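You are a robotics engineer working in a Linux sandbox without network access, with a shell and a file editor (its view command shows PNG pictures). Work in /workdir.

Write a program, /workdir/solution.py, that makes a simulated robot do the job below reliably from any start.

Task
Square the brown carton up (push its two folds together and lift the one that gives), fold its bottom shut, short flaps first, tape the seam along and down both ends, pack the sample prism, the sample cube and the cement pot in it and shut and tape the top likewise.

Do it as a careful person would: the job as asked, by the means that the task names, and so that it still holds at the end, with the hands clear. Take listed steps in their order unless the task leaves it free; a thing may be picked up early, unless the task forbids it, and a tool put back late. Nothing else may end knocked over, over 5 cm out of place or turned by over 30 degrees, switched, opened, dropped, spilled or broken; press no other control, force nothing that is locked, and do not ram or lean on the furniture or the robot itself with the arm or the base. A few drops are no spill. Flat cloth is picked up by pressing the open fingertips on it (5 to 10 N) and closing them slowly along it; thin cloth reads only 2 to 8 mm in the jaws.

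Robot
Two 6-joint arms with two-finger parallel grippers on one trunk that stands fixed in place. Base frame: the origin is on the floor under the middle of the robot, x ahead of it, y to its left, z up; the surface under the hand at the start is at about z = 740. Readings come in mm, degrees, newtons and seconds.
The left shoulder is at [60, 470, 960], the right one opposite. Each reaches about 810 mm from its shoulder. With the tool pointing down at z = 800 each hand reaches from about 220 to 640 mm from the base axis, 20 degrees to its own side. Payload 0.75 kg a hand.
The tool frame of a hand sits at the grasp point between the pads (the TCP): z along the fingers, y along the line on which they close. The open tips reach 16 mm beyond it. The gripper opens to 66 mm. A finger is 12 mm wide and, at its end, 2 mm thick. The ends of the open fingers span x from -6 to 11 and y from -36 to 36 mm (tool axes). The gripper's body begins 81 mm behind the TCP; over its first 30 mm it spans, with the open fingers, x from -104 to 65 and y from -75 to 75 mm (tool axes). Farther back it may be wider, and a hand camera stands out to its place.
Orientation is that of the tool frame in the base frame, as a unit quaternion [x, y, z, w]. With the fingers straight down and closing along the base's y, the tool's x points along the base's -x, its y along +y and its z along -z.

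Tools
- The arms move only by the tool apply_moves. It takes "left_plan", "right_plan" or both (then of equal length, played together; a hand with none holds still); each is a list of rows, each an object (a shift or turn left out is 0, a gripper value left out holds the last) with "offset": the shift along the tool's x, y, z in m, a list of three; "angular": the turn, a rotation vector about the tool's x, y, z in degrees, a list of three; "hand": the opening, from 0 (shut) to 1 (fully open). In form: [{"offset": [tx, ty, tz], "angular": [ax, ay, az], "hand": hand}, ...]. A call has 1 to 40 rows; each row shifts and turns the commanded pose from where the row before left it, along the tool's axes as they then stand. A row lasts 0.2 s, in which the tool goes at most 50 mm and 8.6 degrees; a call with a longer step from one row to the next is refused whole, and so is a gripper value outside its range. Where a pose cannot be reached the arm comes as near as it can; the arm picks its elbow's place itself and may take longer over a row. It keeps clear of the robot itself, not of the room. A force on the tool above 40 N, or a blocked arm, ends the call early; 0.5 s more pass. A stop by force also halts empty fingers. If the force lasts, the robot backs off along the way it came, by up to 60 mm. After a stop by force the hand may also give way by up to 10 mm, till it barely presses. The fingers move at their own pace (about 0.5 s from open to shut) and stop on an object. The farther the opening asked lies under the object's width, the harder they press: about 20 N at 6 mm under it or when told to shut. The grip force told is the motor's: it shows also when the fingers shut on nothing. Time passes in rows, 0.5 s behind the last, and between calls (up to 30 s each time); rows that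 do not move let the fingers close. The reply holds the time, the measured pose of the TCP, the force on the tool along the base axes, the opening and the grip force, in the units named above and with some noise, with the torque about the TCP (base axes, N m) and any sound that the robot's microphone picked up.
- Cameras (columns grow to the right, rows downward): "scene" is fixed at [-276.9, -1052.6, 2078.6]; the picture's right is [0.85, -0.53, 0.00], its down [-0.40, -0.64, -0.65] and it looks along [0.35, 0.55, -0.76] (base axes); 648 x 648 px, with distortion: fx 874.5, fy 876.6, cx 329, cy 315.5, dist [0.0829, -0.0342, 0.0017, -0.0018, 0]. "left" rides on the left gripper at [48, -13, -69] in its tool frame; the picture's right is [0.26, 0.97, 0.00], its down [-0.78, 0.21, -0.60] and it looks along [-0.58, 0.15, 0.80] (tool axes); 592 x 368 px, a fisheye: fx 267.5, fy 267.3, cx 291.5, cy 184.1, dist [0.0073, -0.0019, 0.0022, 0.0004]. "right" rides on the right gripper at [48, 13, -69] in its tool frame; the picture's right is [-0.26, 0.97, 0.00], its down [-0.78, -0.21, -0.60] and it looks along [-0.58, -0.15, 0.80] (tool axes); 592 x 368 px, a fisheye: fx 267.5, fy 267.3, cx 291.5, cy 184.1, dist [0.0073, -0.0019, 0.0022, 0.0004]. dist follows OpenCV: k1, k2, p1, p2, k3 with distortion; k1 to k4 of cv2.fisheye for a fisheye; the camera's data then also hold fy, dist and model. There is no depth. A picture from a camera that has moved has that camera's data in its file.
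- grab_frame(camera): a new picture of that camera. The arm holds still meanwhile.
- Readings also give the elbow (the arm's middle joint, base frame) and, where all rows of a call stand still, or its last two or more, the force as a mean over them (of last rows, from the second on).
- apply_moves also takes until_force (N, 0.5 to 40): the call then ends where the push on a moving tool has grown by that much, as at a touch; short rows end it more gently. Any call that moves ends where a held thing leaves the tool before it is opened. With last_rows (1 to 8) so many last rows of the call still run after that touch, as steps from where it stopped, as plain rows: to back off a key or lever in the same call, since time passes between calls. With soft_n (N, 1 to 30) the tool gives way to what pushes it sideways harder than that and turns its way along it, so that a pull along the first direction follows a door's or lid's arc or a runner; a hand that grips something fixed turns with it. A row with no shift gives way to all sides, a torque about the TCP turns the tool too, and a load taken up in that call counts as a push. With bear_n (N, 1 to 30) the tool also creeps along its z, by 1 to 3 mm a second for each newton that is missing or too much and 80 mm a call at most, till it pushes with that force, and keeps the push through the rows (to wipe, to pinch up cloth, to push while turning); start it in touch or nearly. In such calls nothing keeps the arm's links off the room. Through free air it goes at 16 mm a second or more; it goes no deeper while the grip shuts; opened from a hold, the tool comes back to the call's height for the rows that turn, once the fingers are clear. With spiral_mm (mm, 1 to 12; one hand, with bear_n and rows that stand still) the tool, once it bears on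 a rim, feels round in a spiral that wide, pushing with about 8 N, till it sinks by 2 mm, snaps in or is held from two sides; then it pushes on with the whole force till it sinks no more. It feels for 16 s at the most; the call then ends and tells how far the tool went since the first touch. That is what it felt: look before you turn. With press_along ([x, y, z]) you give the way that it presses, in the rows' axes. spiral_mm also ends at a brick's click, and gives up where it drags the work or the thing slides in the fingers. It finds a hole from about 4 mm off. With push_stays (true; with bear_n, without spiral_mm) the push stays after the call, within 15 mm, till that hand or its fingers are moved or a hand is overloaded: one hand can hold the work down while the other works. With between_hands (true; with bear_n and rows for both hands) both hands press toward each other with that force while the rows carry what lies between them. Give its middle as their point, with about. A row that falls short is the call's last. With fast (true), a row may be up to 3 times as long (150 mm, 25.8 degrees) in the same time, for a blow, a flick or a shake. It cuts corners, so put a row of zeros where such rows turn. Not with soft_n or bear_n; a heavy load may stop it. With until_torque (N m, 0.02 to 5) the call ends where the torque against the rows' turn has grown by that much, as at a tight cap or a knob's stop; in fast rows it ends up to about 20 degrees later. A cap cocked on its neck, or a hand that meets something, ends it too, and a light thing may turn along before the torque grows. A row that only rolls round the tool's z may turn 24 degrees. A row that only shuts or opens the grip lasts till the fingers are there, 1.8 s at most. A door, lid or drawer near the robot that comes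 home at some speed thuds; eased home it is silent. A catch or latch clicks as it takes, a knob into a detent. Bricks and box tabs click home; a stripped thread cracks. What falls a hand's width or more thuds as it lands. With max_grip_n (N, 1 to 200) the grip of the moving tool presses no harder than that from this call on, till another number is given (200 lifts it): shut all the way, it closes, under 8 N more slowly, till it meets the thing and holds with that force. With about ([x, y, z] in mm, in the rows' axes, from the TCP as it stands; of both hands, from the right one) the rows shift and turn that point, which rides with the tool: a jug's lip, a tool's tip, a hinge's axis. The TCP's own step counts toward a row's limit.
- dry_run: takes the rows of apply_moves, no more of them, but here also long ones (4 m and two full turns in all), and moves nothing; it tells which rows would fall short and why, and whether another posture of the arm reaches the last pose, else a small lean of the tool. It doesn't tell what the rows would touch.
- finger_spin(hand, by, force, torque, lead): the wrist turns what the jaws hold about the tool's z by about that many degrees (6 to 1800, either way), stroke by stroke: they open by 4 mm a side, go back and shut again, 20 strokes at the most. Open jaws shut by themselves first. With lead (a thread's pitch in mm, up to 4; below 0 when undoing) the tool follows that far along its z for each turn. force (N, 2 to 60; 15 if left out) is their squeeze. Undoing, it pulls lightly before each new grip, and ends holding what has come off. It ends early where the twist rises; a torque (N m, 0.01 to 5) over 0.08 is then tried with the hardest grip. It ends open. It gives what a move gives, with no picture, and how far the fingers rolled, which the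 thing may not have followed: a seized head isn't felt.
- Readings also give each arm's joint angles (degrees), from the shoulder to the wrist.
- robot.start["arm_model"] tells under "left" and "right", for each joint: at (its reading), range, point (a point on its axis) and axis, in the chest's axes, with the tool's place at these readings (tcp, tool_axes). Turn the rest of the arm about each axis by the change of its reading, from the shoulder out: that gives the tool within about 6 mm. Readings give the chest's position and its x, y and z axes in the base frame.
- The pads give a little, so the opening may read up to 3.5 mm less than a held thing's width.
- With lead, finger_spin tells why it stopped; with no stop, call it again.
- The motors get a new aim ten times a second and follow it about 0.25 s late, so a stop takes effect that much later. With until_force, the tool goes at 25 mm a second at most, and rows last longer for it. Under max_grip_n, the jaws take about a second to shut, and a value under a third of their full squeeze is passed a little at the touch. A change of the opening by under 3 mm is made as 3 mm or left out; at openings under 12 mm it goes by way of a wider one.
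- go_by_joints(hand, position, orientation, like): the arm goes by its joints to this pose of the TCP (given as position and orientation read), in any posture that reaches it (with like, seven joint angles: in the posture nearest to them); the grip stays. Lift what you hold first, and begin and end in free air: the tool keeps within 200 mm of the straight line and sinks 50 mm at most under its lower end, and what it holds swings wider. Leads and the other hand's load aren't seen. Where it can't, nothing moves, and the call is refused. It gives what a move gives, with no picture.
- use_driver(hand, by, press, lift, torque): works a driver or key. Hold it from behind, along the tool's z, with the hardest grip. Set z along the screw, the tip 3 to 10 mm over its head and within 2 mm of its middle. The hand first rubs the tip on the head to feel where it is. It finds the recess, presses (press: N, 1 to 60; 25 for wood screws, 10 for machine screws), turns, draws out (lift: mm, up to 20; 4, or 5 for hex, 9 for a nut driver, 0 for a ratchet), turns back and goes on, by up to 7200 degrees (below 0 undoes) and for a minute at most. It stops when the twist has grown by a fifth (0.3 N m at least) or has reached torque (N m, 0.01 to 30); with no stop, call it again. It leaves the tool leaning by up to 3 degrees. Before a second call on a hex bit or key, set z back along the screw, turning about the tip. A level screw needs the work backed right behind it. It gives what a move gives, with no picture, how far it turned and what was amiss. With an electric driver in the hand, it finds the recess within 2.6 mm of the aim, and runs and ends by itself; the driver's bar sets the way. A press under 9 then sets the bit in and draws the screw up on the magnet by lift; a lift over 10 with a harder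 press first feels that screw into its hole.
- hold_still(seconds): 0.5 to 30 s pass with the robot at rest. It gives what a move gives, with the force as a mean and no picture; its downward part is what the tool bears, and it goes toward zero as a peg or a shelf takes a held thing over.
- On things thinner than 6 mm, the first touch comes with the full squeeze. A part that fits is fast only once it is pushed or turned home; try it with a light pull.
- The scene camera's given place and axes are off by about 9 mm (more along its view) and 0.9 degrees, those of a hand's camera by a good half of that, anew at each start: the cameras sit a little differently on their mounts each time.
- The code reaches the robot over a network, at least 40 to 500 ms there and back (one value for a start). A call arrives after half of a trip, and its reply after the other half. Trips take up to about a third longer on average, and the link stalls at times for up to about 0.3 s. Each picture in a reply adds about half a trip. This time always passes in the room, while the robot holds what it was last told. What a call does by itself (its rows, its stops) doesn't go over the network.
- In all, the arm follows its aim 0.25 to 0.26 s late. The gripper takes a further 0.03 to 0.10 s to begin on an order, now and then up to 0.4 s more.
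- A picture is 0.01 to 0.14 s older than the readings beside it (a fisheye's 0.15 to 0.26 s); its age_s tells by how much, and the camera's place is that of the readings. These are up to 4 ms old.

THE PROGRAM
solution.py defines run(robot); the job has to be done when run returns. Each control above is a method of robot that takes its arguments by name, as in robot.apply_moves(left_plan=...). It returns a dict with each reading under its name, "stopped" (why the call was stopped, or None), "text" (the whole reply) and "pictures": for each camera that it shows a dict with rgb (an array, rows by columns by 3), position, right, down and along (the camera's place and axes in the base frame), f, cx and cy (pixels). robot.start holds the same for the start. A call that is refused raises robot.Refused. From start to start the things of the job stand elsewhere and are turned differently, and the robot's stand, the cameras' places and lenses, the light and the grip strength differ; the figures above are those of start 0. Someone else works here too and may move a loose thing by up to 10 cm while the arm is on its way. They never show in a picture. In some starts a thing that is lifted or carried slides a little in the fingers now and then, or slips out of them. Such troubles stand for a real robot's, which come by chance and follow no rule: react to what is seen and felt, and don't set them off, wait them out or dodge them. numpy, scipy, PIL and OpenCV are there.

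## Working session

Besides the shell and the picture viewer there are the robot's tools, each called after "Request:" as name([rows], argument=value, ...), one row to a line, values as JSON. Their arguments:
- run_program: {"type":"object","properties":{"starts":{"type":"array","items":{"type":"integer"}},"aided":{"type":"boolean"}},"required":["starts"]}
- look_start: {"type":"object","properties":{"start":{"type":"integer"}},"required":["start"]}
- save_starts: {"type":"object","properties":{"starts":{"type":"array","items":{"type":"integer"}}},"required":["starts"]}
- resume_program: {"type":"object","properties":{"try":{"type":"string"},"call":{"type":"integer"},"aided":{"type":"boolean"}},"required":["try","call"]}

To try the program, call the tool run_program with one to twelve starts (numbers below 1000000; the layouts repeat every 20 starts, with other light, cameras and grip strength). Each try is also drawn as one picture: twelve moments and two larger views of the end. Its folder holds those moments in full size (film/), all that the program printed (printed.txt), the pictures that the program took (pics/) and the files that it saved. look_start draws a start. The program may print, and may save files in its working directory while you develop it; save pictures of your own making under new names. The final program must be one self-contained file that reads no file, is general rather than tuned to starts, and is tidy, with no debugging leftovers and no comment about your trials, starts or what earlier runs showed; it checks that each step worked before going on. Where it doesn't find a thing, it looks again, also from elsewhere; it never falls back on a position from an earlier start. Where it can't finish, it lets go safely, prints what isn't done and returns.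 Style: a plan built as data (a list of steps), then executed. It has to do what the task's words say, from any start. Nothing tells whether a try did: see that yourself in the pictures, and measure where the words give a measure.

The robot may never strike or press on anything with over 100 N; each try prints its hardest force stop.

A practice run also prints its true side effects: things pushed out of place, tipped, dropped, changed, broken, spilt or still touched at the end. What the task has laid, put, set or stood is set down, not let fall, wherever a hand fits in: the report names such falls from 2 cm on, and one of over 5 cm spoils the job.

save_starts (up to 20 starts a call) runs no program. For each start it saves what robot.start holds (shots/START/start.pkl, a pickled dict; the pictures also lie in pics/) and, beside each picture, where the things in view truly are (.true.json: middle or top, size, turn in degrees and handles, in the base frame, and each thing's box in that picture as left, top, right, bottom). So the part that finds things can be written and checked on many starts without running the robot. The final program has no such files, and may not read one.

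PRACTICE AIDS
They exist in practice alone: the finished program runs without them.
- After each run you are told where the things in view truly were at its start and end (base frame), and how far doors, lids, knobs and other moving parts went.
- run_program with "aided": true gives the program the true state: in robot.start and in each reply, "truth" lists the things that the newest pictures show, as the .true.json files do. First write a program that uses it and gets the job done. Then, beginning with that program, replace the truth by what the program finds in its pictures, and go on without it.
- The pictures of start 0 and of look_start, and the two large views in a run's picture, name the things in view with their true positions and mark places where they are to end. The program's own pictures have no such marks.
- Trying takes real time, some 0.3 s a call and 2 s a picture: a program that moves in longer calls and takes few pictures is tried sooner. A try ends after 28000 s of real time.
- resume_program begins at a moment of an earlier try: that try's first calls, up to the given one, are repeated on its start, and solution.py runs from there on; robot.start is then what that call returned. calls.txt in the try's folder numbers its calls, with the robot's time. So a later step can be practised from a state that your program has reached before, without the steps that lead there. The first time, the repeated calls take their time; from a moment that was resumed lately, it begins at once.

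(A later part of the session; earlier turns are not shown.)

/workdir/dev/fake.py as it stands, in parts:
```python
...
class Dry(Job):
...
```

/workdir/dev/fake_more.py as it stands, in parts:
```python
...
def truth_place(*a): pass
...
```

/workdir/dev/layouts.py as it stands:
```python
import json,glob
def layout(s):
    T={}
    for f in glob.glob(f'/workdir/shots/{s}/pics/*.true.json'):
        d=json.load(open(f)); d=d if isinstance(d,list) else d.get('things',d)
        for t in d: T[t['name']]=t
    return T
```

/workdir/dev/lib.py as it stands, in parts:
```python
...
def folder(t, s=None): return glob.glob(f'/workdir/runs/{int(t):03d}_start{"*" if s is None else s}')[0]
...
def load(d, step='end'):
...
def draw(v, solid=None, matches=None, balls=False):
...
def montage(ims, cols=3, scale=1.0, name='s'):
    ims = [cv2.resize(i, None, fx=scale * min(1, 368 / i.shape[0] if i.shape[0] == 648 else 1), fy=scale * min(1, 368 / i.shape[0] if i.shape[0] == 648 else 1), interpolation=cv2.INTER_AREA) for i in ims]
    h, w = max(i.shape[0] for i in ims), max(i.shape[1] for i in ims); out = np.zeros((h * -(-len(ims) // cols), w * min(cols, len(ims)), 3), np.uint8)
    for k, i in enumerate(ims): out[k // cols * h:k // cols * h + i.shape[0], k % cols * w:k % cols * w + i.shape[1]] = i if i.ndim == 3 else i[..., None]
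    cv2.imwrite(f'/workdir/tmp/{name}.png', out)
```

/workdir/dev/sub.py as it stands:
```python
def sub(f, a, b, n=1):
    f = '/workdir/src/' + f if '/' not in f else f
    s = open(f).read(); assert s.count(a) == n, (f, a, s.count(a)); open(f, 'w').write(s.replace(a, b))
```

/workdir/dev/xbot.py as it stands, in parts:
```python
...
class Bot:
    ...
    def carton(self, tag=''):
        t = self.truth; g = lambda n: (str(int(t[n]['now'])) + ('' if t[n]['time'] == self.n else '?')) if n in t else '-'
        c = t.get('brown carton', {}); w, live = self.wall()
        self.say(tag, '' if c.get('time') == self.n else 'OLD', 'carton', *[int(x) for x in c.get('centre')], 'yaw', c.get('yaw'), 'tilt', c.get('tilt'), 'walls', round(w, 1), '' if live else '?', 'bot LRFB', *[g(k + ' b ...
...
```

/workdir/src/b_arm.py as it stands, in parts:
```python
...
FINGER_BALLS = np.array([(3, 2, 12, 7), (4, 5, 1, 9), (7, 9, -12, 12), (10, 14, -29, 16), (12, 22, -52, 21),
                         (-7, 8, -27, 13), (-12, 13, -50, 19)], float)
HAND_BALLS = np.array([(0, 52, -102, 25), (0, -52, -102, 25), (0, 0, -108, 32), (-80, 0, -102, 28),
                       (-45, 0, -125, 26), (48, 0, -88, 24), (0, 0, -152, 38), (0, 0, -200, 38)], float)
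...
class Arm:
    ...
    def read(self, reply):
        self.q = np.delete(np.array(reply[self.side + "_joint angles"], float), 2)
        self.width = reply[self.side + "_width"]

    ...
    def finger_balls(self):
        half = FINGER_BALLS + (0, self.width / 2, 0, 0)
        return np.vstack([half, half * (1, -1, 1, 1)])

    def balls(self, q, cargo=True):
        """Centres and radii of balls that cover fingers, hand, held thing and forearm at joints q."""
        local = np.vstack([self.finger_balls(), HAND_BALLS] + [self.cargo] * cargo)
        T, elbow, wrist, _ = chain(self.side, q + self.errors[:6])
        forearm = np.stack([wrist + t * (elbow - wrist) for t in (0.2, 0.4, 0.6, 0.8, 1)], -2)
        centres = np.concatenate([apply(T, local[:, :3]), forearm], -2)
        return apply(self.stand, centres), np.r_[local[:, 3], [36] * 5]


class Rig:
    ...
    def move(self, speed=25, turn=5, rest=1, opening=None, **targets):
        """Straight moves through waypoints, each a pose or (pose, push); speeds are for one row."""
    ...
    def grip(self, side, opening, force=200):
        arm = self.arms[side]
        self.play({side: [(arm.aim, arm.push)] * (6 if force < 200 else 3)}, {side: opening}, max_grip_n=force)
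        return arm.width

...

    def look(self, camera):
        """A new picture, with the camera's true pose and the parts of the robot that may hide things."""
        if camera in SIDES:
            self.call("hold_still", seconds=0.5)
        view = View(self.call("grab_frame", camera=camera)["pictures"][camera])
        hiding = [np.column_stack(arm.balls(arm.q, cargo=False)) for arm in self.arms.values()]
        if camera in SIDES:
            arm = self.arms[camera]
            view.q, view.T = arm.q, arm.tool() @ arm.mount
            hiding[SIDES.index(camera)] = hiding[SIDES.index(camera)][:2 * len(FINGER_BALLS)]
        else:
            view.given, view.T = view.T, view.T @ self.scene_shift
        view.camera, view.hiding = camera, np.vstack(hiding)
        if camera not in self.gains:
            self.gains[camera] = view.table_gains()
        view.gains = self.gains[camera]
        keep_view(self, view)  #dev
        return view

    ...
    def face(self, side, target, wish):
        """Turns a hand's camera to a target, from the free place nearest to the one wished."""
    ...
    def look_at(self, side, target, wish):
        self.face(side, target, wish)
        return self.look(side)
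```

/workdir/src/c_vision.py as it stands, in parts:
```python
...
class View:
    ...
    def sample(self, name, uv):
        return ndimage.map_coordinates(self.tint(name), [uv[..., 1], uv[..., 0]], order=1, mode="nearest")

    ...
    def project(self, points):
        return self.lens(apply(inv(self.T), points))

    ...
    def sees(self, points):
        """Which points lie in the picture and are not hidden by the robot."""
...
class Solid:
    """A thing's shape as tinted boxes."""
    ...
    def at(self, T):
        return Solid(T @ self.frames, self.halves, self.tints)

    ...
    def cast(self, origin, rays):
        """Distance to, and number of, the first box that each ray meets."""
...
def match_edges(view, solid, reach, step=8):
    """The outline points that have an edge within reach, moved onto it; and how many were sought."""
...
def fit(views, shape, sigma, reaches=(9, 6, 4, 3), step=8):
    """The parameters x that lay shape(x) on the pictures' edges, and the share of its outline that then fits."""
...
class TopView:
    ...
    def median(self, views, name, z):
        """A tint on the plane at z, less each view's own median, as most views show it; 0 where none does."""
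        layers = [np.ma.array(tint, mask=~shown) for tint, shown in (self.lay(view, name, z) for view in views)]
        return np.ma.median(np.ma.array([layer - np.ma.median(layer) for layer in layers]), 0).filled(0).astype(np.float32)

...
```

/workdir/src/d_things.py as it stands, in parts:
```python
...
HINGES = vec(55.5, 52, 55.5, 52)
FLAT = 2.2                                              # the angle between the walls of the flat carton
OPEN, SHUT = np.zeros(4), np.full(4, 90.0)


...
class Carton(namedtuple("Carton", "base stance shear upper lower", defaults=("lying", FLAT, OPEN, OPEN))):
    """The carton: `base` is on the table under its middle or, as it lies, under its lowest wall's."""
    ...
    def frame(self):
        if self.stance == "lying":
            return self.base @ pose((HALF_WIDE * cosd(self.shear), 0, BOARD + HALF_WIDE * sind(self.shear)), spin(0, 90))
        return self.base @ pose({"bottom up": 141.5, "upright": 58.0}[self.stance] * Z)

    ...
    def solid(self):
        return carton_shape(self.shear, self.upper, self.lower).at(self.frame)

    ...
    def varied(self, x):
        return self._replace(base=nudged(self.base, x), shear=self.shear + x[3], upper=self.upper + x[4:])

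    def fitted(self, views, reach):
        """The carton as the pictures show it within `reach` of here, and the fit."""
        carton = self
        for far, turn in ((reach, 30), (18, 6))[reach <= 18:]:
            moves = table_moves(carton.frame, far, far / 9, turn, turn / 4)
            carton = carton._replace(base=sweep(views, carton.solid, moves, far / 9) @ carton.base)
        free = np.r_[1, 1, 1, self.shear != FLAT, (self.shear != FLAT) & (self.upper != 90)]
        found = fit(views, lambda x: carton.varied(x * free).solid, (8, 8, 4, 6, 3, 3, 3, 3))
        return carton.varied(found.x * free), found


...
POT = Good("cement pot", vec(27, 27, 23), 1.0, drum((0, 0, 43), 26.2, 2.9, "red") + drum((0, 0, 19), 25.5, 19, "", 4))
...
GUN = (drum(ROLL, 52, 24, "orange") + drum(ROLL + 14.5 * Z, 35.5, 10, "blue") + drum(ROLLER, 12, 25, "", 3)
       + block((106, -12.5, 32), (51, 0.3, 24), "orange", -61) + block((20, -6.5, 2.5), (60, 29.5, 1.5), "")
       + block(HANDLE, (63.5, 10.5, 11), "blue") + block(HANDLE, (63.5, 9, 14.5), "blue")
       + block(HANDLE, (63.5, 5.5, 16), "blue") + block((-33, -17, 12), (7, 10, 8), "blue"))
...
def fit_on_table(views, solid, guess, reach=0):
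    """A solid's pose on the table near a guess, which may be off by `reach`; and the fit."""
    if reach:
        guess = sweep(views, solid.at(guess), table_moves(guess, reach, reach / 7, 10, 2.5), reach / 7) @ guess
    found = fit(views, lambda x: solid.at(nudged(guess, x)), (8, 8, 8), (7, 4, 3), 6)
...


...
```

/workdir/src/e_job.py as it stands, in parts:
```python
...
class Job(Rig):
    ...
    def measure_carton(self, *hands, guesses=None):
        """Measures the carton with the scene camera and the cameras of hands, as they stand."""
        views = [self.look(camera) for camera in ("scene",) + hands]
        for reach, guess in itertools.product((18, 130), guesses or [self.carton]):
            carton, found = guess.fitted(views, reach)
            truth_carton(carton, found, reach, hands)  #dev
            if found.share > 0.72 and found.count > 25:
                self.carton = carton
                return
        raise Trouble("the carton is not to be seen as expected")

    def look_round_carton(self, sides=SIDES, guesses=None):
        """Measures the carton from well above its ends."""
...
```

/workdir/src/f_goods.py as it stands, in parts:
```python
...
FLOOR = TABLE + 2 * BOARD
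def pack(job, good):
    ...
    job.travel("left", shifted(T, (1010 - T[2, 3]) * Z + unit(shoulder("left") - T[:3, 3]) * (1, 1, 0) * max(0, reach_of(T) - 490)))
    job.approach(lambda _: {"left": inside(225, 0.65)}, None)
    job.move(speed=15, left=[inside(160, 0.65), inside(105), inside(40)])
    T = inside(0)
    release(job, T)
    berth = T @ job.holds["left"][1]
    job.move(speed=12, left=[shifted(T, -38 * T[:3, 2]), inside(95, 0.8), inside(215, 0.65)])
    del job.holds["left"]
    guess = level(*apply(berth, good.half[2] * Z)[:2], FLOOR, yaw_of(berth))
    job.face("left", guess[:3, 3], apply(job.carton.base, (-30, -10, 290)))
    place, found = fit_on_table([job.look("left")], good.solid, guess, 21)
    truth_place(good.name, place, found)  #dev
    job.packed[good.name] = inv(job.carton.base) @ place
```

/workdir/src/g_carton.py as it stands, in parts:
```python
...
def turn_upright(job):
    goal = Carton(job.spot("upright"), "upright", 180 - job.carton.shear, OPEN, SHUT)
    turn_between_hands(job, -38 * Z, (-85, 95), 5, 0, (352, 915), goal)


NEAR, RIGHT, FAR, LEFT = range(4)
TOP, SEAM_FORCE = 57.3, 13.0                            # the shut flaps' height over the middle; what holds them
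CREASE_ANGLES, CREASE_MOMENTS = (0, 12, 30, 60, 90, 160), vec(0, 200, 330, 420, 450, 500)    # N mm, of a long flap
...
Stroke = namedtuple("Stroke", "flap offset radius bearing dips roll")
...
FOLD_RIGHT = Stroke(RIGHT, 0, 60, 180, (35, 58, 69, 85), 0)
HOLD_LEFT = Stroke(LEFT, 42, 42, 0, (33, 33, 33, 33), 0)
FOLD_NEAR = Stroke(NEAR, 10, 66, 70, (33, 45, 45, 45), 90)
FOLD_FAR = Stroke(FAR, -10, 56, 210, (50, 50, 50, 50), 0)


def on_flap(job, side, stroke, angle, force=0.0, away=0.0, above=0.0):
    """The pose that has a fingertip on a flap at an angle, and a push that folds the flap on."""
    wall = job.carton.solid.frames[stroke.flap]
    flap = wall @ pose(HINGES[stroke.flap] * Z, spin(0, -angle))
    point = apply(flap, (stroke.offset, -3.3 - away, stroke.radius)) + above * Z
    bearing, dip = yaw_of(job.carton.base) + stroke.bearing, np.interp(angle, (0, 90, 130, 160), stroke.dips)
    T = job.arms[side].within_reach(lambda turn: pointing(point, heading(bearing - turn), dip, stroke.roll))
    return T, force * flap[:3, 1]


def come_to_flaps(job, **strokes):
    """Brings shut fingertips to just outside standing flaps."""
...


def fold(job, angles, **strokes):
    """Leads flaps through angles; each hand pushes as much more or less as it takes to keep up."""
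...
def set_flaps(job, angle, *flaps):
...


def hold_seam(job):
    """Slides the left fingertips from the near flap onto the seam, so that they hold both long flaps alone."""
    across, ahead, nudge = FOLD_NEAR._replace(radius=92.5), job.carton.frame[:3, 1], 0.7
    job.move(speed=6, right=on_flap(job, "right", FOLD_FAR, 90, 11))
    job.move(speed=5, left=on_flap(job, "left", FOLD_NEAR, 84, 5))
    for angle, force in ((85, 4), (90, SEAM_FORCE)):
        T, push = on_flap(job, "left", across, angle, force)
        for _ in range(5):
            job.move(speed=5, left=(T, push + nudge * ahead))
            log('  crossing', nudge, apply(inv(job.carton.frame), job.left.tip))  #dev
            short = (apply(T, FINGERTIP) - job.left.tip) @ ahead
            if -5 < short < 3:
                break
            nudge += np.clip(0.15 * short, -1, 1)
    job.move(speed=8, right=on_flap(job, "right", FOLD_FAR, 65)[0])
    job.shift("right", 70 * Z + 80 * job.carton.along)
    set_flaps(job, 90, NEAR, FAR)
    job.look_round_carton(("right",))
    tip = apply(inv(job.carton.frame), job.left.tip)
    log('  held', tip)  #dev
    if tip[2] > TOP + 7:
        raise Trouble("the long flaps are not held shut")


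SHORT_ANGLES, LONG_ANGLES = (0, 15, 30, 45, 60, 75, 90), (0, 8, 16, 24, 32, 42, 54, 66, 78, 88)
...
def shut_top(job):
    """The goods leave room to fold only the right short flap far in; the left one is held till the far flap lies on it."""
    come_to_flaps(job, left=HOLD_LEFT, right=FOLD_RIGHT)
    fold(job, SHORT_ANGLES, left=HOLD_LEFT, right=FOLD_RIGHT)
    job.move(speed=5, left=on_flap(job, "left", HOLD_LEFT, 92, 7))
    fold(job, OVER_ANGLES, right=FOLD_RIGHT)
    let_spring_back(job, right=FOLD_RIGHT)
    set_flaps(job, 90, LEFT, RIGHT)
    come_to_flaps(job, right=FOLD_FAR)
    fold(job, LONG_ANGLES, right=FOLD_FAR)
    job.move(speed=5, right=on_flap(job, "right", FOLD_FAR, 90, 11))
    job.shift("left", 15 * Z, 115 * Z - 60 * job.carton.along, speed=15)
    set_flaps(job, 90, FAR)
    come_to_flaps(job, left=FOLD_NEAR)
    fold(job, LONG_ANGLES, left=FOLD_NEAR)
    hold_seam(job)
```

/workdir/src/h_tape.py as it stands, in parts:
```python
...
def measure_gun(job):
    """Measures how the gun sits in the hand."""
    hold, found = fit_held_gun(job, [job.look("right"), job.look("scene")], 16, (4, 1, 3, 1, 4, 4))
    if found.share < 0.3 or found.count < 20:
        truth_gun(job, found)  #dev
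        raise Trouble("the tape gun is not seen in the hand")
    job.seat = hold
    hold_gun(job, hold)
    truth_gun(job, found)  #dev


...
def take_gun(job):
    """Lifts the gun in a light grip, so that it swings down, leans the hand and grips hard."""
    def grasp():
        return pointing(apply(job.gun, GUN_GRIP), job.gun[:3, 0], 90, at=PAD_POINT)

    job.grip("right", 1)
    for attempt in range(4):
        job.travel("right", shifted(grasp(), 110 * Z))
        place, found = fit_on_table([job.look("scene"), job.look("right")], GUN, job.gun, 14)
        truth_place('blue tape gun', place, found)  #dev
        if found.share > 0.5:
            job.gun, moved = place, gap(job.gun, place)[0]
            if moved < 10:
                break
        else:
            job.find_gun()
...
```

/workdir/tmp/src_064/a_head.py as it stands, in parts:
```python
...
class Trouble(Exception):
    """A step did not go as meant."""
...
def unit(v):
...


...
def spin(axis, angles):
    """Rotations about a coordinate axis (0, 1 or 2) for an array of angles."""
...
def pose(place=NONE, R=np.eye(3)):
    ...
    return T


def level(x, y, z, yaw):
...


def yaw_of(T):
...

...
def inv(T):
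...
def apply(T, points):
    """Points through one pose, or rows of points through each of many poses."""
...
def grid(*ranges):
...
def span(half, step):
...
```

```bash
cd /workdir; dev/lg 73 | grep -v "candidate\|  hold " | cut -c1-200 | grep -v '^ *File\|^    ' | sed 's/cent \[/[/; s/tilt 90//; s/ e \[[^]]*\]//g' | awk '!/fold/ || NR%2==0'; cat > /tmp/t.py <<'EOF'
exec(open('/workdir/dev/lib.py').read())
job, views = load(folder(73))
ims=[draw(v) for v in views if v.step.startswith('pack') and v.camera=='left']
print(len(ims))
montage(ims,3,.7)
EOF
python3 /tmp/t.py
```

```text
[533] ===== pack prism clock 0 cpu 0
[540]   seen sample prism [487.97 202.02] 50.58 (46, 0.9) | true [483.0, 209.0, 760.0] yaw 51.0 tilt 0
[548]   held sample prism [487.72 202.07 838.24] width 39.8 | true [483.0, 208.0, 838.0] yaw 51.0 tilt 0
[553]   carton upright [341.47 -78.22] -90.21 shear 94.95 [ 2  3 -1  0] (18, 'l', 117, 0.75) front wall [428. -71. 798.] | true [428.0, -72.0, 797.0] yaw -90.0  88.0 0 0 1 0
[567]   seen sample prism [394.06 -51.16] -87.8 (29, 0.3) | true [388.0, -47.0, 767.0] yaw -88.0 tilt 0
[567] ===== pack cube clock 894 cpu 1
[572]   seen sample cube [541.26 132.34] 55.15 (35, 0.62) | true [537.0, 138.0, 765.0] yaw 56.0 tilt 0
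[579]   held sample cube [539.87 132.76 839.77] width 49.7 | true [537.0, 139.0, 841.0] yaw 56.0 tilt 0
[584]   carton upright [338.14 -82.63] -89.23 shear 99.5 [ 2  6 -1  0] (18, 'l', 98, 0.67) front wall [424. -67. 798.] | true [425.0, -70.0, 797.0] yaw -89.0  88.0 0 0 1 0
[584]   carton upright [338.15 -81.55] -89.06 shear 99.95 [ 0  5 -1  0] (130, 'l', 105, 0.74) front wall [423. -65. 798.] | true [425.0, -70.0, 797.0] yaw -89.0  88.0 0 0 1 0
[598]   seen sample cube [332.78 -99.27] 1.24 (37, 0.67) | true [332.0, -96.0, 771.0] yaw 2.0 tilt 5
[598] ===== pack pot clock 947 cpu 3
[604]   seen cement pot [612.73 269.03] -43.99 (30, 1.0) | true [608.0, 277.0, 763.0] yaw 36.0 tilt 0
[611]   held cement pot [611.81 269.68 836.72] width 51.8 | true [607.0, 277.0, 837.0] yaw 35.0 tilt 0
[616]   carton upright [339.39 -81.73] -88.98 shear 93.36 [0 4 0 0] (18, 'l', 121, 0.8) front wall [426. -75. 798.] | true [424.0, -70.0, 797.0] yaw -89.0  88.0 0 0 1 0
[628]   seen cement pot [335.05 -41.52] -111.86 (11, 0.46) | true [334.0, -36.0, 770.0] yaw -40.0 tilt 0
[628] ===== shut top clock 1000 cpu 4
[642]   carton upright [338.59 -81.09] -89.31 shear 94.4 [ 3  4  0 -1] (18, 'lr', 168, 0.87) front wall [425. -74. 798.] | true [424.0, -70.0, 797.0] yaw -89.0  88.0 0 0 1 0
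[645]   fold 15 l lag 2.4 f 4.5 r lag 1.8 f 3.0 0 12 1 15 [424.0, -71.0, 797.0] yaw -89.0 
[647]   fold 45 l lag -0.6 f 7.7 r lag -0.3 f 5.8 0 43 1 48 [424.0, -70.0, 797.0] yaw -89.0 
[649]   fold 75 l lag -4.5 f 8.1 r lag -2.0 f 6.1 0 78 1 86 [424.0, -70.0, 797.0] yaw -89.0 
[652]   fold 105 r lag -3.5 f 5.4 0 113 1 103 [424.0, -70.0, 797.0] yaw -89.0 
[654]   fold 135 r lag -3.8 f 3.3 0 144 1 103 [424.0, -70.0, 797.0] yaw -89.0 
[656]   fold 152 r lag 1.0 f 2.8 0 157 1 103 [424.0, -70.0, 797.0] yaw -89.0 
[665]   carton upright [338.68 -78.57] -88.92 shear 91.75 [ 1 90  0 90] (18, 'r', 169, 0.94) front wall [425. -74. 798.] | true [424.0, -70.0, 797.0] yaw -89.0  87.9 0 90 1 103
[668]   fold 8 r lag 0.7 f 2.8 8 90 1 103 [424.0, -70.0, 797.0] yaw -89.0 
[670]   fold 24 r lag -3.1 f 5.9 8 90 1 101 [406.0, -72.0, 797.0] yaw -93.0 
[672]   fold 42 r lag -4.9 f 6.1 7 90 1 101 [390.0, -78.0, 797.0] yaw -99.0 
[674]   fold 66 r lag -0.5 f 5.5 8 90 1 101 [380.0, -81.0, 797.0] yaw -101.0 
[676]   fold 88 r lag 5.1 f 6.3 9 90 1 101 [378.0, -82.0, 797.0] yaw -102.0 
[678]   fold 88 r lag 4.5 f 9.0 9 90 1 101 [378.0, -82.0, 797.0] yaw -102.0 
[687]   carton upright [322.78 -71.49] -86.78 shear 81.62 [ 3 90 90 90] (18, 'l', 48, 0.27) front wall [409. -79. 798.] | true [378.0, -82.0, 797.0] yaw -102.0  87.9 10 90 1 87
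[687]   carton upright [294.24 -68.97] -101.91 shear 91.79 [-1 90 90 90] (130, 'l', 124, 0.75) front wall [380. -84. 798.] | true [378.0, -82.0, 797.0] yaw -102.0  87.9 10 90 1 87
[691]   carton upright [294.12 -68.83] -101.88 shear 91.87 [-1 90 90 90] (18, 'l', 116, 0.78) front wall [380. -84. 798.] | true [378.0, -82.0, 797.0] yaw -102.0  88.0 10 90 1 87
[694]   fold 8 l lag 3.8 f 2.0 10 90 6 87 [378.0, -82.0, 797.0] yaw -102.0 
[696]   fold 16 l lag 4.6 f 4.5 10 90 12 87 [378.0, -82.0, 797.0] yaw -102.0 
[698]   fold 24 l lag -0.7 f 6.4 10 90 24 87 [378.0, -82.0, 797.0] yaw -102.0 
[700]   fold 42 l lag -1.2 f 7.3 10 90 42 87 [378.0, -82.0, 797.0] yaw -102.0 
[702]   fold 66 l lag -0.2 f 8.0 10 90 65 87 [378.0, -82.0, 797.0] yaw -102.0 
[704]   fold 88 l lag -3.7 f 7.5 10 90 89 89 [378.0, -82.0, 797.0] yaw -102.0 
[707]   crossing 0.7 [10.48  3.27 64.56]
[708]   crossing 0.7 [ 8.11  4.1  52.16]
[714]   carton upright [287.18 -72.93] -103.65 shear 93.41 [90 90 90 90] (18, 'r', 110, 0.75) front wall [373. -88. 798.] | true [372.0, -86.0, 797.0] yaw -103.0  88.0 14 90 90 90
[714]   held [ 1.84 11.12 52.05]
[714] ===== take gun again clock 1118 cpu 7
[720]   seen blue tape gun [ 436.75 -586.93] 9.46 (272, 0.8) | true [437.0, -581.0, 769.0] yaw 10.0 tilt 0
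[728]   gun width 22.0
[734] ===== tape top clock 1156 cpu 9
[742]   roll (-156, 70, -68, 0, 0) at [-152.    0.   71.] pitch -69 true [-156.    2.   72.] [] [403.0, -38.0, 797.0] yaw -84.0  11 90
[745]   roll (-156, 40, -78, 0, 0) at [-165.   -2.   43.] pitch -74 true [-169.   -3.   44.] [] [403.0, -38.0, 797.0] yaw -84.0  11 90
[748]   roll (-156, 15, -86, 0, 0) at [-161.   -6.   15.] pitch -75 true [-165.  -15.   15.] [] [403.0, -38.0, 797.0] yaw -84.0  11 90
[751]   roll (-136, 15, -86, 0, 0) at [-153.  -13.   11.] pitch -75 true [-157.  -33.   11.] [] [403.0, -38.0, 797.0] yaw -84.0  11 90
[754]   roll (-120, 15, -86, 5, 0) at [-134.   -8.   11.] pitch -76 true [-141.  -69.   19.] [] [403.0, -38.0, 797.0] yaw -84.0  11 90
[757]   roll (-112, 15, -86, 9, 0) at [-117.   -2.    9.] pitch -76 true [-131.  -97.   28.] [] [403.0, -38.0, 797.0] yaw -84.0  11 90
[760]   roll (-108, 20, -86, 10, 0) at [-101.   -3.   13.] pitch -77 true [-118. -116.   40.] [] [397.0, -38.0, 797.0] yaw -82.0  11 90
[760] Traceback (most recent call last):
<run_path>.Trouble: the tape does not take on the carton's end

[760] end clock 1195 cpu 11
9
```

View /workdir/tmp/s.png

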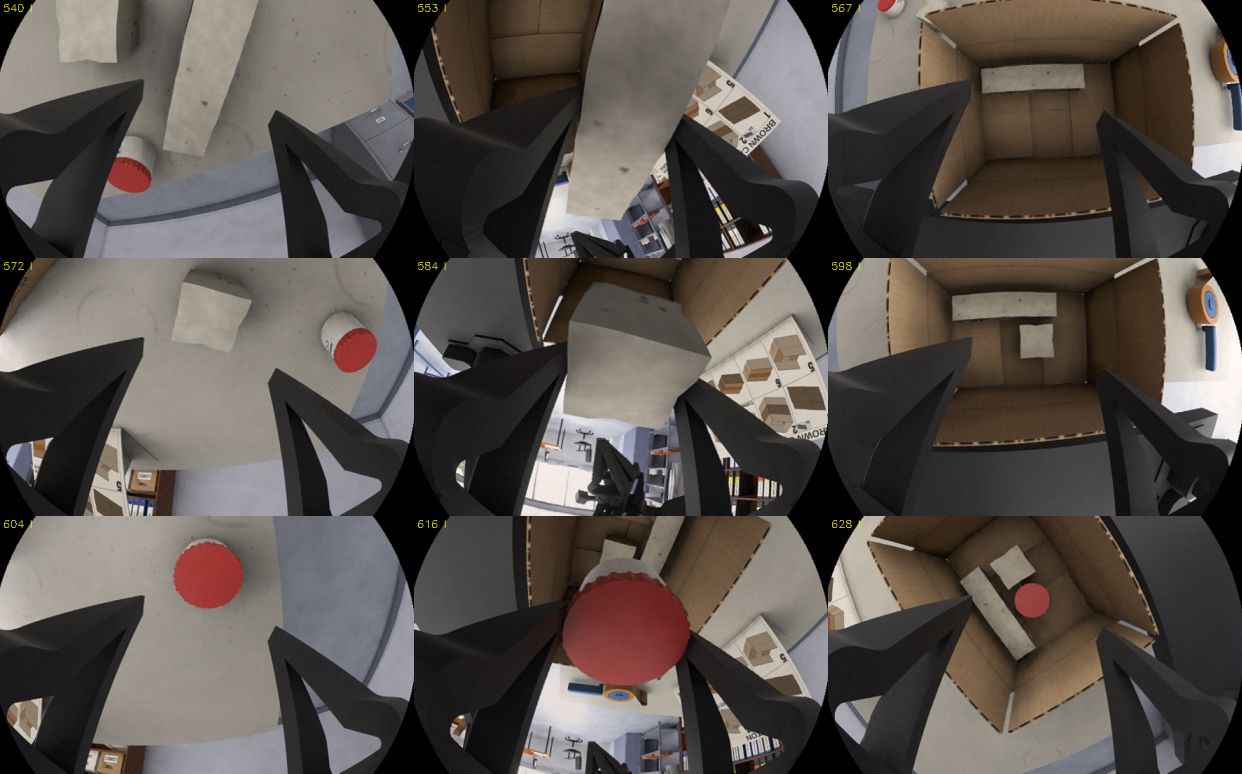

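```bash
cd /workdir; cat > /tmp/t.py <<'EOF'
exec(open('/workdir/dev/lib.py').read())
def agreement(views, solid):
    m, s = zip(*(match_edges(v, solid, 2.5) for v in views))
    n = sum(len(k.box) for k in m); return n, sum(s)
ims=[]
for t, step, ns in ((73,'take gun again',(711,714)),(70,'take gun',(349,352)),(71,'turn upright',(509,513))):
    job, views = load(folder(t), step)
    vs=[v for v in views if ns[0]<=v.n<=ns[1]]
    c=job.carton; c,f=c.fitted(vs,18)
    print(t,[v.camera for v in vs], f.share)
    for flap in (0,2):
        out=[]
        for a in (0,15,30,45,60,75,82,90):
            u=c.upper.copy(); u[flap]=a; n,s=agreement(vs,c._replace(upper=u).solid); out.append(f'{a}:{n}/{s}({2*n-s})')
        print('  ',flap,*out)
    ims+=[draw(v,c.solid) for v in vs[:3]]+[np.zeros((368,592,3),np.uint8)]*(3-len(vs))
montage(ims,3,.65)
EOF
python3 /tmp/t.py
```

```text
73 ['scene', 'right'] 0.7586206896551724
   0 0:120/146(94) 15:120/151(89) 30:120/157(83) 45:120/150(90) 60:120/146(94) 75:120/146(94) 82:120/146(94) 90:120/146(94)
   2 0:93/189(-3) 15:204/205(203) 30:147/197(97) 45:114/156(72) 60:117/170(64) 75:113/143(83) 82:116/144(88) 90:120/146(94)
70 ['scene', 'right'] 0.8950276243093923
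   0 0:164/183(145) 15:179/195(163) 30:185/194(176) 45:180/188(172) 60:174/182(166) 75:174/182(166) 82:174/182(166) 90:174/182(166)
   2 0:142/205(79) 15:165/220(110) 30:195/229(161) 45:214/239(189) 60:176/188(164) 75:178/184(172) 82:177/183(171) 90:174/182(166)
71 ['scene', 'left', 'right'] 0.8010752688172043
   0 0:115/215(15) 15:165/260(70) 30:160/255(65) 45:131/224(38) 60:129/231(27) 75:131/225(37) 82:154/206(102) 90:168/185(151)
   2 0:153/221(85) 15:177/283(71) 30:190/309(71) 45:188/307(69) 60:168/233(103) 75:156/211(101) 82:169/201(137) 90:168/185(151)
```

View /workdir/tmp/s.png

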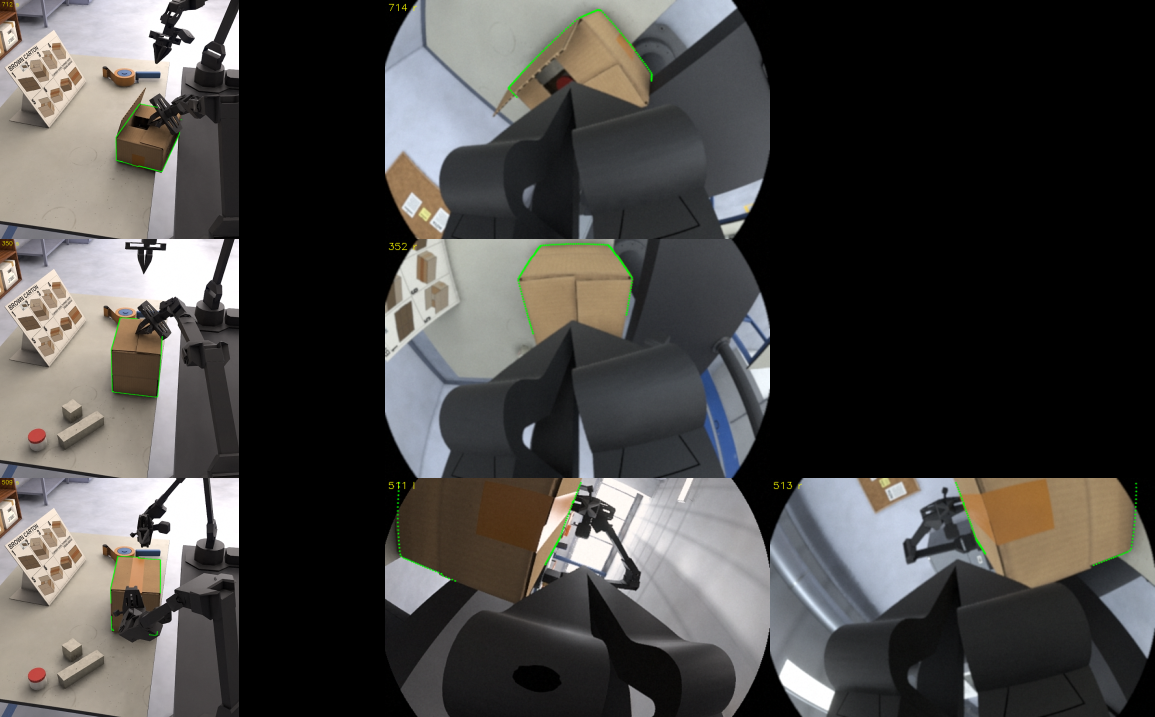

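```bash
cd /workdir; cat > /tmp/e.py <<'EOF'
import sys; sys.path.insert(0,'dev')
from sub import sub
sub('src/d_things.py','''        free = np.r_[1, 1, 1, self.shear != FLAT, (self.shear != FLAT) & (self.upper != 90)]
        found = fit(views, lambda x: carton.varied(x * free).solid, (8, 8, 4, 6, 3, 3, 3, 3))
        return carton.varied(found.x * free), found
''','''        tube = self.shear != FLAT
        free = np.r_[1, 1, 1, tube and self.upper[NEAR] != 90 and self.lower[NEAR] != 90, tube & (self.upper != 90)]
        found = fit(views, lambda x: carton.varied(x * free).solid, (8, 8, 4, 6, 3, 3, 3, 3))
        return carton.varied(found.x * free), found

    def flap_frame(self, flap, angle):
        """On an upper flap's hinge: x along it, z along the flap, y the way in which it folds."""
        return self.solid.frames[flap] @ pose(HINGES[flap] * Z, spin(0, -angle))

    def shows_raised(self, views, flap):
        """Whether the pictures show brown where a flap that is taken for shut would stick out if it were not."""
        body = Solid(self.solid.frames, self.solid.halves + 4, self.solid.tints)
        for angle in range(5, 80, 10):
            points, shares = apply(self.flap_frame(flap, angle), grid(span(110, 10), (0,), range(15, 85, 7))), []
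            for view in views:
                eye = view.T[:3, 3]
                uv = view.project(points[view.sees(points) & np.isinf(body.cast(eye, unit(points - eye))[0])])
                if len(uv) > 7:
                    shares.append(np.mean((view.sample("brown", uv) > 0.075) & (view.sample("light", uv) > 0.15)))
            log('   raised?', flap, angle, np.round(shares, 2))  #dev
            if shares and min(shares) > 0.8:
                return True
        return False
''')
sub('src/d_things.py','''OPEN, SHUT = np.zeros(4), np.full(4, 90.0)
''','''SQUARE = 88.0                                           # that angle as shut flaps hold it
NEAR, RIGHT, FAR, LEFT = range(4)
OPEN, SHUT = np.zeros(4), np.full(4, 90.0)
''')
sub('src/g_carton.py','''NEAR, RIGHT, FAR, LEFT = range(4)
''','')
sub('src/g_carton.py','''    wall = job.carton.solid.frames[stroke.flap]
    flap = wall @ pose(HINGES[stroke.flap] * Z, spin(0, -angle))
''','''    flap = job.carton.flap_frame(stroke.flap, angle)
''')
sub('src/g_carton.py','HOLD_LEFT = Stroke(LEFT, 42, 42, 0,','HOLD_LEFT = Stroke(LEFT, 42, 40, 0,')
sub('src/g_carton.py','''FOLD_FAR = Stroke(FAR, -10, 56, 210, (50, 50, 50, 50), 0)
''','''FOLD_FAR = Stroke(FAR, -10, 56, 210, (50, 50, 50, 50), 0)
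EASE_FAR = FOLD_FAR._replace(offset=0, radius=74)       # takes less force, for a carton that is not pushed back
''')
sub('src/g_carton.py','''    job.move(speed=5, left=on_flap(job, "left", HOLD_LEFT, 92, 7))
''','''    job.move(speed=5, left=on_flap(job, "left", HOLD_LEFT, 92, 8))
''')
sub('src/g_carton.py','''    come_to_flaps(job, right=FOLD_FAR)
    fold(job, LONG_ANGLES, right=FOLD_FAR)
    job.move(speed=5, right=on_flap(job, "right", FOLD_FAR, 90, 11))
''','''    come_to_flaps(job, right=EASE_FAR)
    job.move(speed=5, left=(job.left.goal, 2 * job.carton.frame[:3, 1] - 12 * Z))
    fold(job, LONG_ANGLES, right=EASE_FAR)
    job.move(speed=5, right=[on_flap(job, "right", FOLD_FAR, 88, 7), on_flap(job, "right", FOLD_FAR, 90, 11)])
    job.move(speed=5, left=(job.left.goal, -3 * Z))
''')
sub('src/g_carton.py','''    set_flaps(job, 90, NEAR, FAR)
    job.look_round_carton(("right",))
    tip = apply(inv(job.carton.frame), job.left.tip)
    log('  held', tip)  #dev
    if tip[2] > TOP + 7:
''','''    set_flaps(job, 90, NEAR, FAR)
    job.carton = job.carton._replace(shear=SQUARE if job.carton.stance == "bottom up" else 180 - SQUARE)
    views = job.look_round_carton(("right",))
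    tip = apply(inv(job.carton.frame), job.left.tip)
    log('  held', tip)  #dev
    if tip[2] > TOP + 7 or job.carton.shows_raised(views, NEAR) or job.carton.shows_raised(views, FAR):
''')
sub('src/g_carton.py','"upright", 180 - job.carton.shear, OPEN, SHUT)','"upright", 180 - SQUARE, OPEN, SHUT)')
sub('src/e_job.py','''                self.carton = carton
                return
''','''                self.carton = carton
                return views
''')
sub('src/e_job.py','''as they stand."""''','''as they stand; gives the pictures."""''')
sub('src/b_arm.py','''    def look(self, camera):
''','''    def look(self, camera, cargo=True):
''')
sub('src/b_arm.py','''        hiding = [np.column_stack(arm.balls(arm.q, cargo=False)) for arm in self.arms.values()]
''','''        hiding = [np.column_stack(arm.balls(arm.q, cargo)) for arm in self.arms.values()]
''')
sub('src/b_arm.py','''[:2 * len(FINGER_BALLS)]''','''[:2 * len(FINGER_BALLS) + len(arm.cargo) * cargo]''')
sub('src/b_arm.py','''np.vstack([self.finger_balls(), HAND_BALLS] + [self.cargo] * cargo)''','''np.vstack([self.finger_balls()] + [self.cargo] * cargo + [HAND_BALLS])''')
sub('src/h_tape.py','''[job.look("right"), job.look("scene")], 16''','''[job.look("right"), job.look("scene", cargo=False)], 16''')
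EOF
python3 /tmp/e.py; cat > /tmp/t.py <<'EOF'
exec(open('/workdir/dev/lib.py').read())
for t, step, ns in ((73,'take gun again',(711,714)),(70,'take gun',(349,352)),(71,'turn upright',(509,513))):
    job, views = load(folder(t), step)
    vs=[v for v in views if ns[0]<=v.n<=ns[1]]
    c=job.carton; c,f=c.fitted(vs,18); out=[]
    def log(*a): out.append(f'{a[2]}:{a[3]}')
    for flap in (0,2): r=c.shows_raised(vs,flap); print(t,flap,r,*out); out.clear()
# tape tint
job, views = load(folder(71), 'turn upright')
for v in [v for v in views if 509<=v.n<=513]:
    c=job.carton.fitted([v for v in views if 509<=v.n<=513],18)[0]
    for a,z in ((-123.5,40),(0,57.3),(123.5,40)):
        P=apply(c.frame,[(a,n,z) for n in range(-60,61,10)]); uv=v.project(P)
        print(v.camera,a,np.round(v.sample('brown',uv)*100).astype(int)*v.sees(P))
EOF
python3 /tmp/t.py
```

```text
73 0 False 5:[] 15:[] 25:[] 35:[] 45:[] 55:[] 65:[] 75:[]
73 2 True 5:[0.51 0.  ] 15:[1. 1.]
70 0 False 5:[0.] 15:[] 25:[] 35:[] 45:[] 55:[] 65:[] 75:[]
70 2 False 5:[0.37 0.  ] 15:[0.2 0. ] 25:[0.17] 35:[0.24] 45:[0.34] 55:[0.7] 65:[0.75] 75:[]
71 0 False 5:[0. 0. 0.] 15:[0. 0. 0.] 25:[0. 0. 0.] 35:[0. 0. 0.] 45:[0.   0.01 0.  ] 55:[0.   0.03 0.  ] 65:[0.  0.1 0. ] 75:[0.37 0.  ]
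71 2 False 5:[0.47 0.78] 15:[0.23 0.   0.58] 25:[0.15 0.   0.25] 35:[0.15 0.   0.08] 45:[0.2 0.  0. ] 55:[0.55 0.   0.  ] 65:[0.65 0.   0.  ] 75:[0. 0.]
scene -123.5 [12 13 13 13  0  0  0  0  0  0  0 13 14]
scene 0 [14 14 14 14 17 17 16 16 17 15 15 15 15]
scene 123.5 [14 14 14 14 23 26 23 19 17 15 15 15 15]
left -123.5 [ 0 13 12 13 32 30 28 25 25 14  0  0  0]
left 0 [11 12 12 11  1  4 10 14  4 12 12  0  0]
left 123.5 [-1  1  3  7 10 13  8  0 12 12 12  0  0]
right -123.5 [21 21 21 21 24 26 26 26 13 13 13  0  0]
right 0 [12 12 13 15 20 19 25 26 24 13 13  0  0]
right 123.5 [ 0  0 14 14 29 28 29 29 30  0  0  0  0]
```

```bash
cd /workdir; cat > /tmp/e.py <<'EOF'
import sys; sys.path.insert(0,'dev')
from sub import sub
sub('src/d_things.py','''    def shows_raised(self, views, flap):
        """Whether the pictures show brown where a flap that is taken for shut would stick out if it were not."""
        body = Solid(self.solid.frames, self.solid.halves + 4, self.solid.tints)
''','''    def shows_raised(self, views, flap, gun):
        """Whether the pictures show brown where a flap that is taken for shut would stick out if it were not."""
        body = self.solid + GUN.at(gun)
        body.halves += 4
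''')
sub('src/g_carton.py','''    views = job.look_round_carton(("right",))
''','''    job.grip("right", 1)
    views = job.look_round_carton(("right",))
''')
sub('src/g_carton.py','''job.carton.shows_raised(views, NEAR) or job.carton.shows_raised(views, FAR):''','''any(job.carton.shows_raised(views, flap, job.gun) for flap in (NEAR, FAR)):''')
sub('src/f_goods.py','''    guess = level(*apply(berth, good.half[2] * Z)[:2], FLOOR, yaw_of(berth))
    job.face("left", guess[:3, 3], apply(job.carton.base, (-30, -10, 290)))
    place, found = fit_on_table([job.look("left")], good.solid, guess, 21)
    truth_place(good.name, place, found)  #dev
    job.packed[good.name] = inv(job.carton.base) @ place
''','''    berth = level(*apply(berth, good.half[2] * Z)[:2], FLOOR, yaw_of(berth))
    view = job.look_at("left", berth[:3, 3], apply(job.carton.base, (-30, -10, 290)))
    top = apply(berth, grid(span(0.6, 0.2), span(0.6, 0.2), (2,)) * good.half)
    uv = view.project(top[view.sees(top)])
    shown = view.sample("red", uv) > 0.08 if good is POT else view.sample("brown", uv) < 0.075
    truth_place(good.name, berth); log('   shown', len(uv), np.mean(shown), np.median(view.sample("brown", uv)), np.median(view.sample("red", uv)))  #dev
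    if shown.sum() < 0.6 * len(uv):
        raise Trouble(f"the {good.name} is not seen at its place in the carton")
    job.packed[good.name] = inv(job.carton.base) @ berth
''')
EOF
python3 /tmp/e.py; dev/build; python3 dev/fake.py 11 3 2>&1 | tail -5 | cut -c1-500; cat dev/fake_more.py | cut -c1-200
```

```text
  File "<string>", line 1803, in shut_bottom
  File "<string>", line 1787, in hold_seam
  File "<string>", line 1787, in <genexpr>
  File "<string>", line 935, in shows_raised
TypeError: 'NoneType' object is not iterable
class _F: share = 1; count = 99
def fit_on_table(views, solid, guess, reach=0): return guess, _F
def truth_gun(*a): pass
def truth_place(*a): pass
_take_gun = take_gun
def take_gun(job): job.thick['right'] = 19; _take_gun(job)
PLAN = [s._replace(action=take_gun) if s.action is _take_gun else s for s in PLAN]
def measure_gun(job, *c): pass
def truth_roller(job, w):
    c, r = job.right.balls(job.right.aim); c2, r2 = job.left.balls(job.left.aim); G = job.right.tool() @ job.holds['right'][1]
    log(w, 'pitch', round(atand(G[2, 0], -G[:3, 0] @ job.carton.along)), 'room', (norm(c[:, None] - c2) - r[:, None] - r2).min(), job.right.aim)
```

```bash
cd /workdir; cat dev/fake.py | cut -c1-250
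```

```text
"""Kinematic dry run on the true layouts: python3 dev/fake.py LAYOUTS [from step] [-v]"""
import sys
exec(open('/workdir/dev/lib.py').read()); exec(open('/workdir/dev/layouts.py').read())
VERBOSE[0] = '-v' in sys.argv
KNOWN = pickle.load(open('/workdir/dev/known.pkl', 'rb'))
class Dry(Job):
    worst = {}
    def call(self, control, **a):
        self.n += 1
        for s, arm in self.arms.items():
            for r in a.get(s + '_plan', []):
                if norm(vec(*r['offset'])) > .05 or norm(vec(*r['angular'])) > 8.6: print('   LONG ROW', self.step, r)
                if 'hand' in r: arm.width = max(66 * r['hand'], self.thick.get(s, 0) if r['hand'] == 0 else 0)
            arm.q = arm.aim.copy()
        if any(p in a for p in ('right_plan',)) and self.step.startswith('tape'): self.heard += ['rip', 'snap']
        return dict(stopped=None)
    def play(self, paths, openings=None, **o):
        for s, path in paths.items():
            q = np.array([p[0] for p in path]); c, r = self.arms[s].balls(q)
            d = {'platform': (box_distance(*PLATFORM, c) - r).min(), 'table': (box_distance(*TABLE_TOP, c[:, 14:22]) - r[14:22]).min(), 'margin': joint_margin(q).min(), 'stretch': 604 - max(self.arms[s].stretch(self.arms[s].tool(x)) for x in q)}
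            for g in GOODS:
                if g.name in self.places and self.step not in ('make room',) and 'pack' not in self.step: d['goods'] = min(d.get('goods', 99), (box_distance(*g.solid.bounds(self.places[g.name]), c) - r).min())
            o_ = SIDES[s == 'left']; qo = np.array([paths[o_][min(i, len(paths[o_]) - 1)][0] for i in range(len(path))]) if o_ in paths else np.tile(self.arms[o_].aim, (len(q), 1))
            c2, r2 = self.arms[o_].balls(qo); d['other'] = (norm(c[:, :, None] - c2[:, None]) - r[:, None] - r2).min()
            for k, v in d.items():
                if v < {'margin': 4, 'stretch': 4}.get(k, 3): self.worst[self.step, s[0], k] = round(min(v, self.worst.get((self.step, s[0], k), 99)), 1)
        Job.play(self, paths, openings, **o)
    def look(self, camera): return None
    def measure_carton(self, *h, guesses=None): pass
    def find_goods(self, goods): pass
    def find_gun(self): self.gun = self.gun_home
def look_again(job, good, reach=0): job.thick['left'] = 2 * good.half[1] - 2; return 0
def truth_hold(*a): pass
exec(open('/workdir/dev/fake_more.py').read())
def dry(s):
    T = layout(s); job = Dry(NoRobot); job.n = 0; job.thick = {}; job.worst = {}
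    for a in job.arms.values(): a.q = HOME.copy(); a.let_be()
    P = lambda t: level(*t[0][:2], TABLE, t[1]); k = KNOWN[s]
    job.carton = Carton(P(k['brown carton'])); job.gun = job.gun_home = P(k['blue tape gun']); job.edges = k.get('edges', (230, 330))
    job.places = {g.name: P(k[g.name]) for g in GOODS}
    far = apply(job.carton.base, grid((-120, 290), (142,), (0,)))[:, 0].max()
    job.unknown = {"beyond": (pose((far + 300, -250, 870)), vec(300, 350, 140))}
    acts = []
    for f in ('pull_in', 'set_aside'):
        if not hasattr(globals()[f], 'orig'):
            def wrapf(f=f, o=globals()[f]):
                def w(job, good, *a): o(job, good, *a); job.acts.append(f"{f[:4]} {good.name.split()[1]} {np.round(job.places[good.name][:2, 3]).astype(int)}")
                w.orig = o; return w
            globals()[f] = wrapf()
    job.acts = acts
    for step in PLAN[2:]:
        job.step = step.name
        try: step.action(job, *step.arguments)
        except Trouble as t:
            print(s, 'TROUBLE in', step.name, t); 
            if VERBOSE[0]: traceback.print_exc()
            break
    print(s, job.n, 'calls', *acts * ('-a' in sys.argv), {' '.join(k): float(v) for k, v in job.worst.items()})
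for s in (range(20) if sys.argv[1] == 'all' else map(int, sys.argv[1].split(','))): dry(s)
```

```bash
cd /workdir; cat >> dev/fake_more.py <<'EOF'
follow_gun = measure_gun
Carton.shows_raised = lambda *a: False
class _V:
    def sees(self, p): return np.ones(len(p), bool)
    def project(self, p): return p[:, :2]
    def sample(self, name, uv): return np.full(len(uv), 1.0 * (name == 'red'))
Dry.look = lambda self, *a, **k: _V()
EOF
python3 dev/fake.py 11,3 2>&1 | tail -5 | cut -c1-500; dev/build from 73 "pack pot"
```

```text
11 392 calls {'make room l table': -14.1, 'make room l margin': 3.3, 'shut bottom l other': 0.8, 'shut bottom r other': 0.8, 'take gun r table': -192.5, 'tape bottom r other': -7.0, 'tape bottom l other': -7.6, 'gun back r table': -202.3, 'pack cube l table': -1.2, 'pack pot l table': -7.1, 'shut top l other': -2.7, 'shut top r other': -8.6, 'take gun again r table': -192.5, 'tape top r other': -4.0, 'tape top l other': -5.3, 'gun back again r table': -202.3}
3 422 calls {'make room l table': -14.1, 'shut bottom l other': 0.8, 'shut bottom r other': 0.8, 'take gun r table': -192.5, 'tape bottom r other': -7.0, 'tape bottom l other': -7.6, 'gun back r table': -202.3, 'pack cube l table': -2.1, 'pack pot l table': -7.1, 'shut top l other': -2.7, 'shut top r other': -8.6, 'take gun again r table': -192.5, 'tape top r other': -4.0, 'tape top l platform': -4.4, 'tape top l other': -5.3, 'gun back again r table': -202.3}
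runs/073_start11 call 598 pack pot
```

Request:
resume_program(try="073_start11", call=598, aided=true)

```text
start 11: the program ran to its end; ended at 1044 s after 61 calls; force stops 1, the hardest at 40 N; side effects: sp carton left top is still touched; sp carton right top is still touched; picture: runs/074_start11/film.png
truly, at the start (base frame, mm): brown carton middle [428.0, -152.0, 742.0], turned -99.0 degrees; sample prism middle [659.0, 99.0, 760.0], turned 51.0 degrees; brown carton inside top [379.0, -144.0, 828.0], turned -99.0 degrees; sample cube middle [403.0, 93.0, 765.0], turned 10.0 degrees; cement pot middle [538.0, 189.0, 763.0], turned 44.0 degrees; brown carton left bottom flap middle [340.0, -102.0, 749.0], turned to 0.0 degrees (shut 90.0, open 0.0); brown carton front bottom flap middle [330.0, -136.0, 742.0], turned to 0.0 degrees (shut 90.0, open 0.0); brown carton back bottom flap middle [304.0, -304.0, 752.0], turned to 0.0 degrees (shut 90.0, open 0.0); brown carton left wall middle [434.0, -117.0, 749.0], turned to 2.0 degrees (shut 90.0, open 0.0); brown carton back wall middle [402.0, -320.0, 752.0], turned to 178.0 degrees (shut 90.0, open 0.0); brown carton left top flap middle [527.0, -132.0, 749.0], turned to 0.0 degrees (shut 90.0, open 0.0); brown carton front top flap middle [526.0, -167.0, 742.0], turned to 0.0 degrees (shut 90.0, open 0.0); brown carton back top flap middle [500.0, -335.0, 752.0], turned to 0.0 degrees (shut 90.0, open 0.0)
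truly, at the end (base frame, mm): brown carton middle [425.0, -73.0, 797.0], turned -88.0 degrees; sample prism middle [393.0, -50.0, 767.0], turned -88.0 degrees; brown carton right top flap middle [340.0, -157.0, 850.0], turned to 89.1 degrees (shut 90.0, open 0.0); brown carton left top flap middle [338.0, 1.0, 841.0], turned to 101.1 degrees (shut 90.0, open 0.0); brown carton left wall middle [335.0, 44.0, 797.0], turned to 88.0 degrees (shut 90.0, open 0.0); brown carton right wall middle [342.0, -200.0, 797.0], turned to 88.0 degrees (shut 90.0, open 0.0); brown carton back top flap middle [252.0, -83.0, 896.0], turned to 0.4 degrees (shut 90.0, open 0.0); brown carton back wall middle [252.0, -83.0, 797.0], turned to 92.0 degrees (shut 90.0, open 0.0); brown carton front top flap middle [426.0, -73.0, 896.0], turned to -0.3 degrees (shut 90.0, open 0.0); brown carton right bottom flap middle [340.0, -157.0, 745.0], turned to 89.7 degrees (shut 90.0, open 0.0); brown carton front bottom flap middle [382.0, -74.0, 742.0], turned to 90.0 degrees (shut 90.0, open 0.0); blue tape gun middle [437.0, -581.0, 769.0], turned 10.0 degrees
truly, parts that move: brown carton left bottom flap turns from 90 (shut) to 0 (open) degrees: 0 at the start, 0 to 90 on the way, 89.8 at the end; brown carton front bottom flap turns from 90 (shut) to 0 (open) degrees: 0 at the start, 0 to 90.2 on the way, 90 at the end; brown carton back bottom flap turns from 90 (shut) to 0 (open) degrees: 0 at the start, 0 to 89.9 on the way, 89.9 at the end; brown carton left wall turns from 90 (shut) to 0 (open) degrees: 2 at the start, 2 to 88 on the way, 88 at the end; brown carton back wall turns from 90 (shut) to 0 (open) degrees: 178 at the start, 92 to 178 on the way, 92 at the end; brown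 carton left top flap turns from 90 (shut) to 0 (open) degrees: 0 at the start, 0 to 101.8 on the way, 101.1 at the end; brown carton front top flap turns from 90 (shut) to 0 (open) degrees: 0 at the start, -0.3 to 0 on the way, -0.3 at the end; brown carton back top flap turns from 90 (shut) to 0 (open) degrees: 0 at the start, 0 to 7.7 on the way, 0.4 at the end
* rest for side, path in paths.items()}, dict.fromkeys(legs, opening))
    ~~~~~~~~~^^^^^^^^^^^^^^^^^^^^^^^^^^^^^^^^^^^^^^^^^^^^^^^^^^^^^^^^^^^^^^^^^^^^^^^^^^^^^^^^^^^^^^^^^^^^^^^^^^^
  File "solution.py", line 379, in play
    raise Trouble(fault.split(";")[0])
<run_path>.Trouble: stopped in row 2 (right hand): the force on the tool passed its limit at 40 N (the readings are from after the stop)
```

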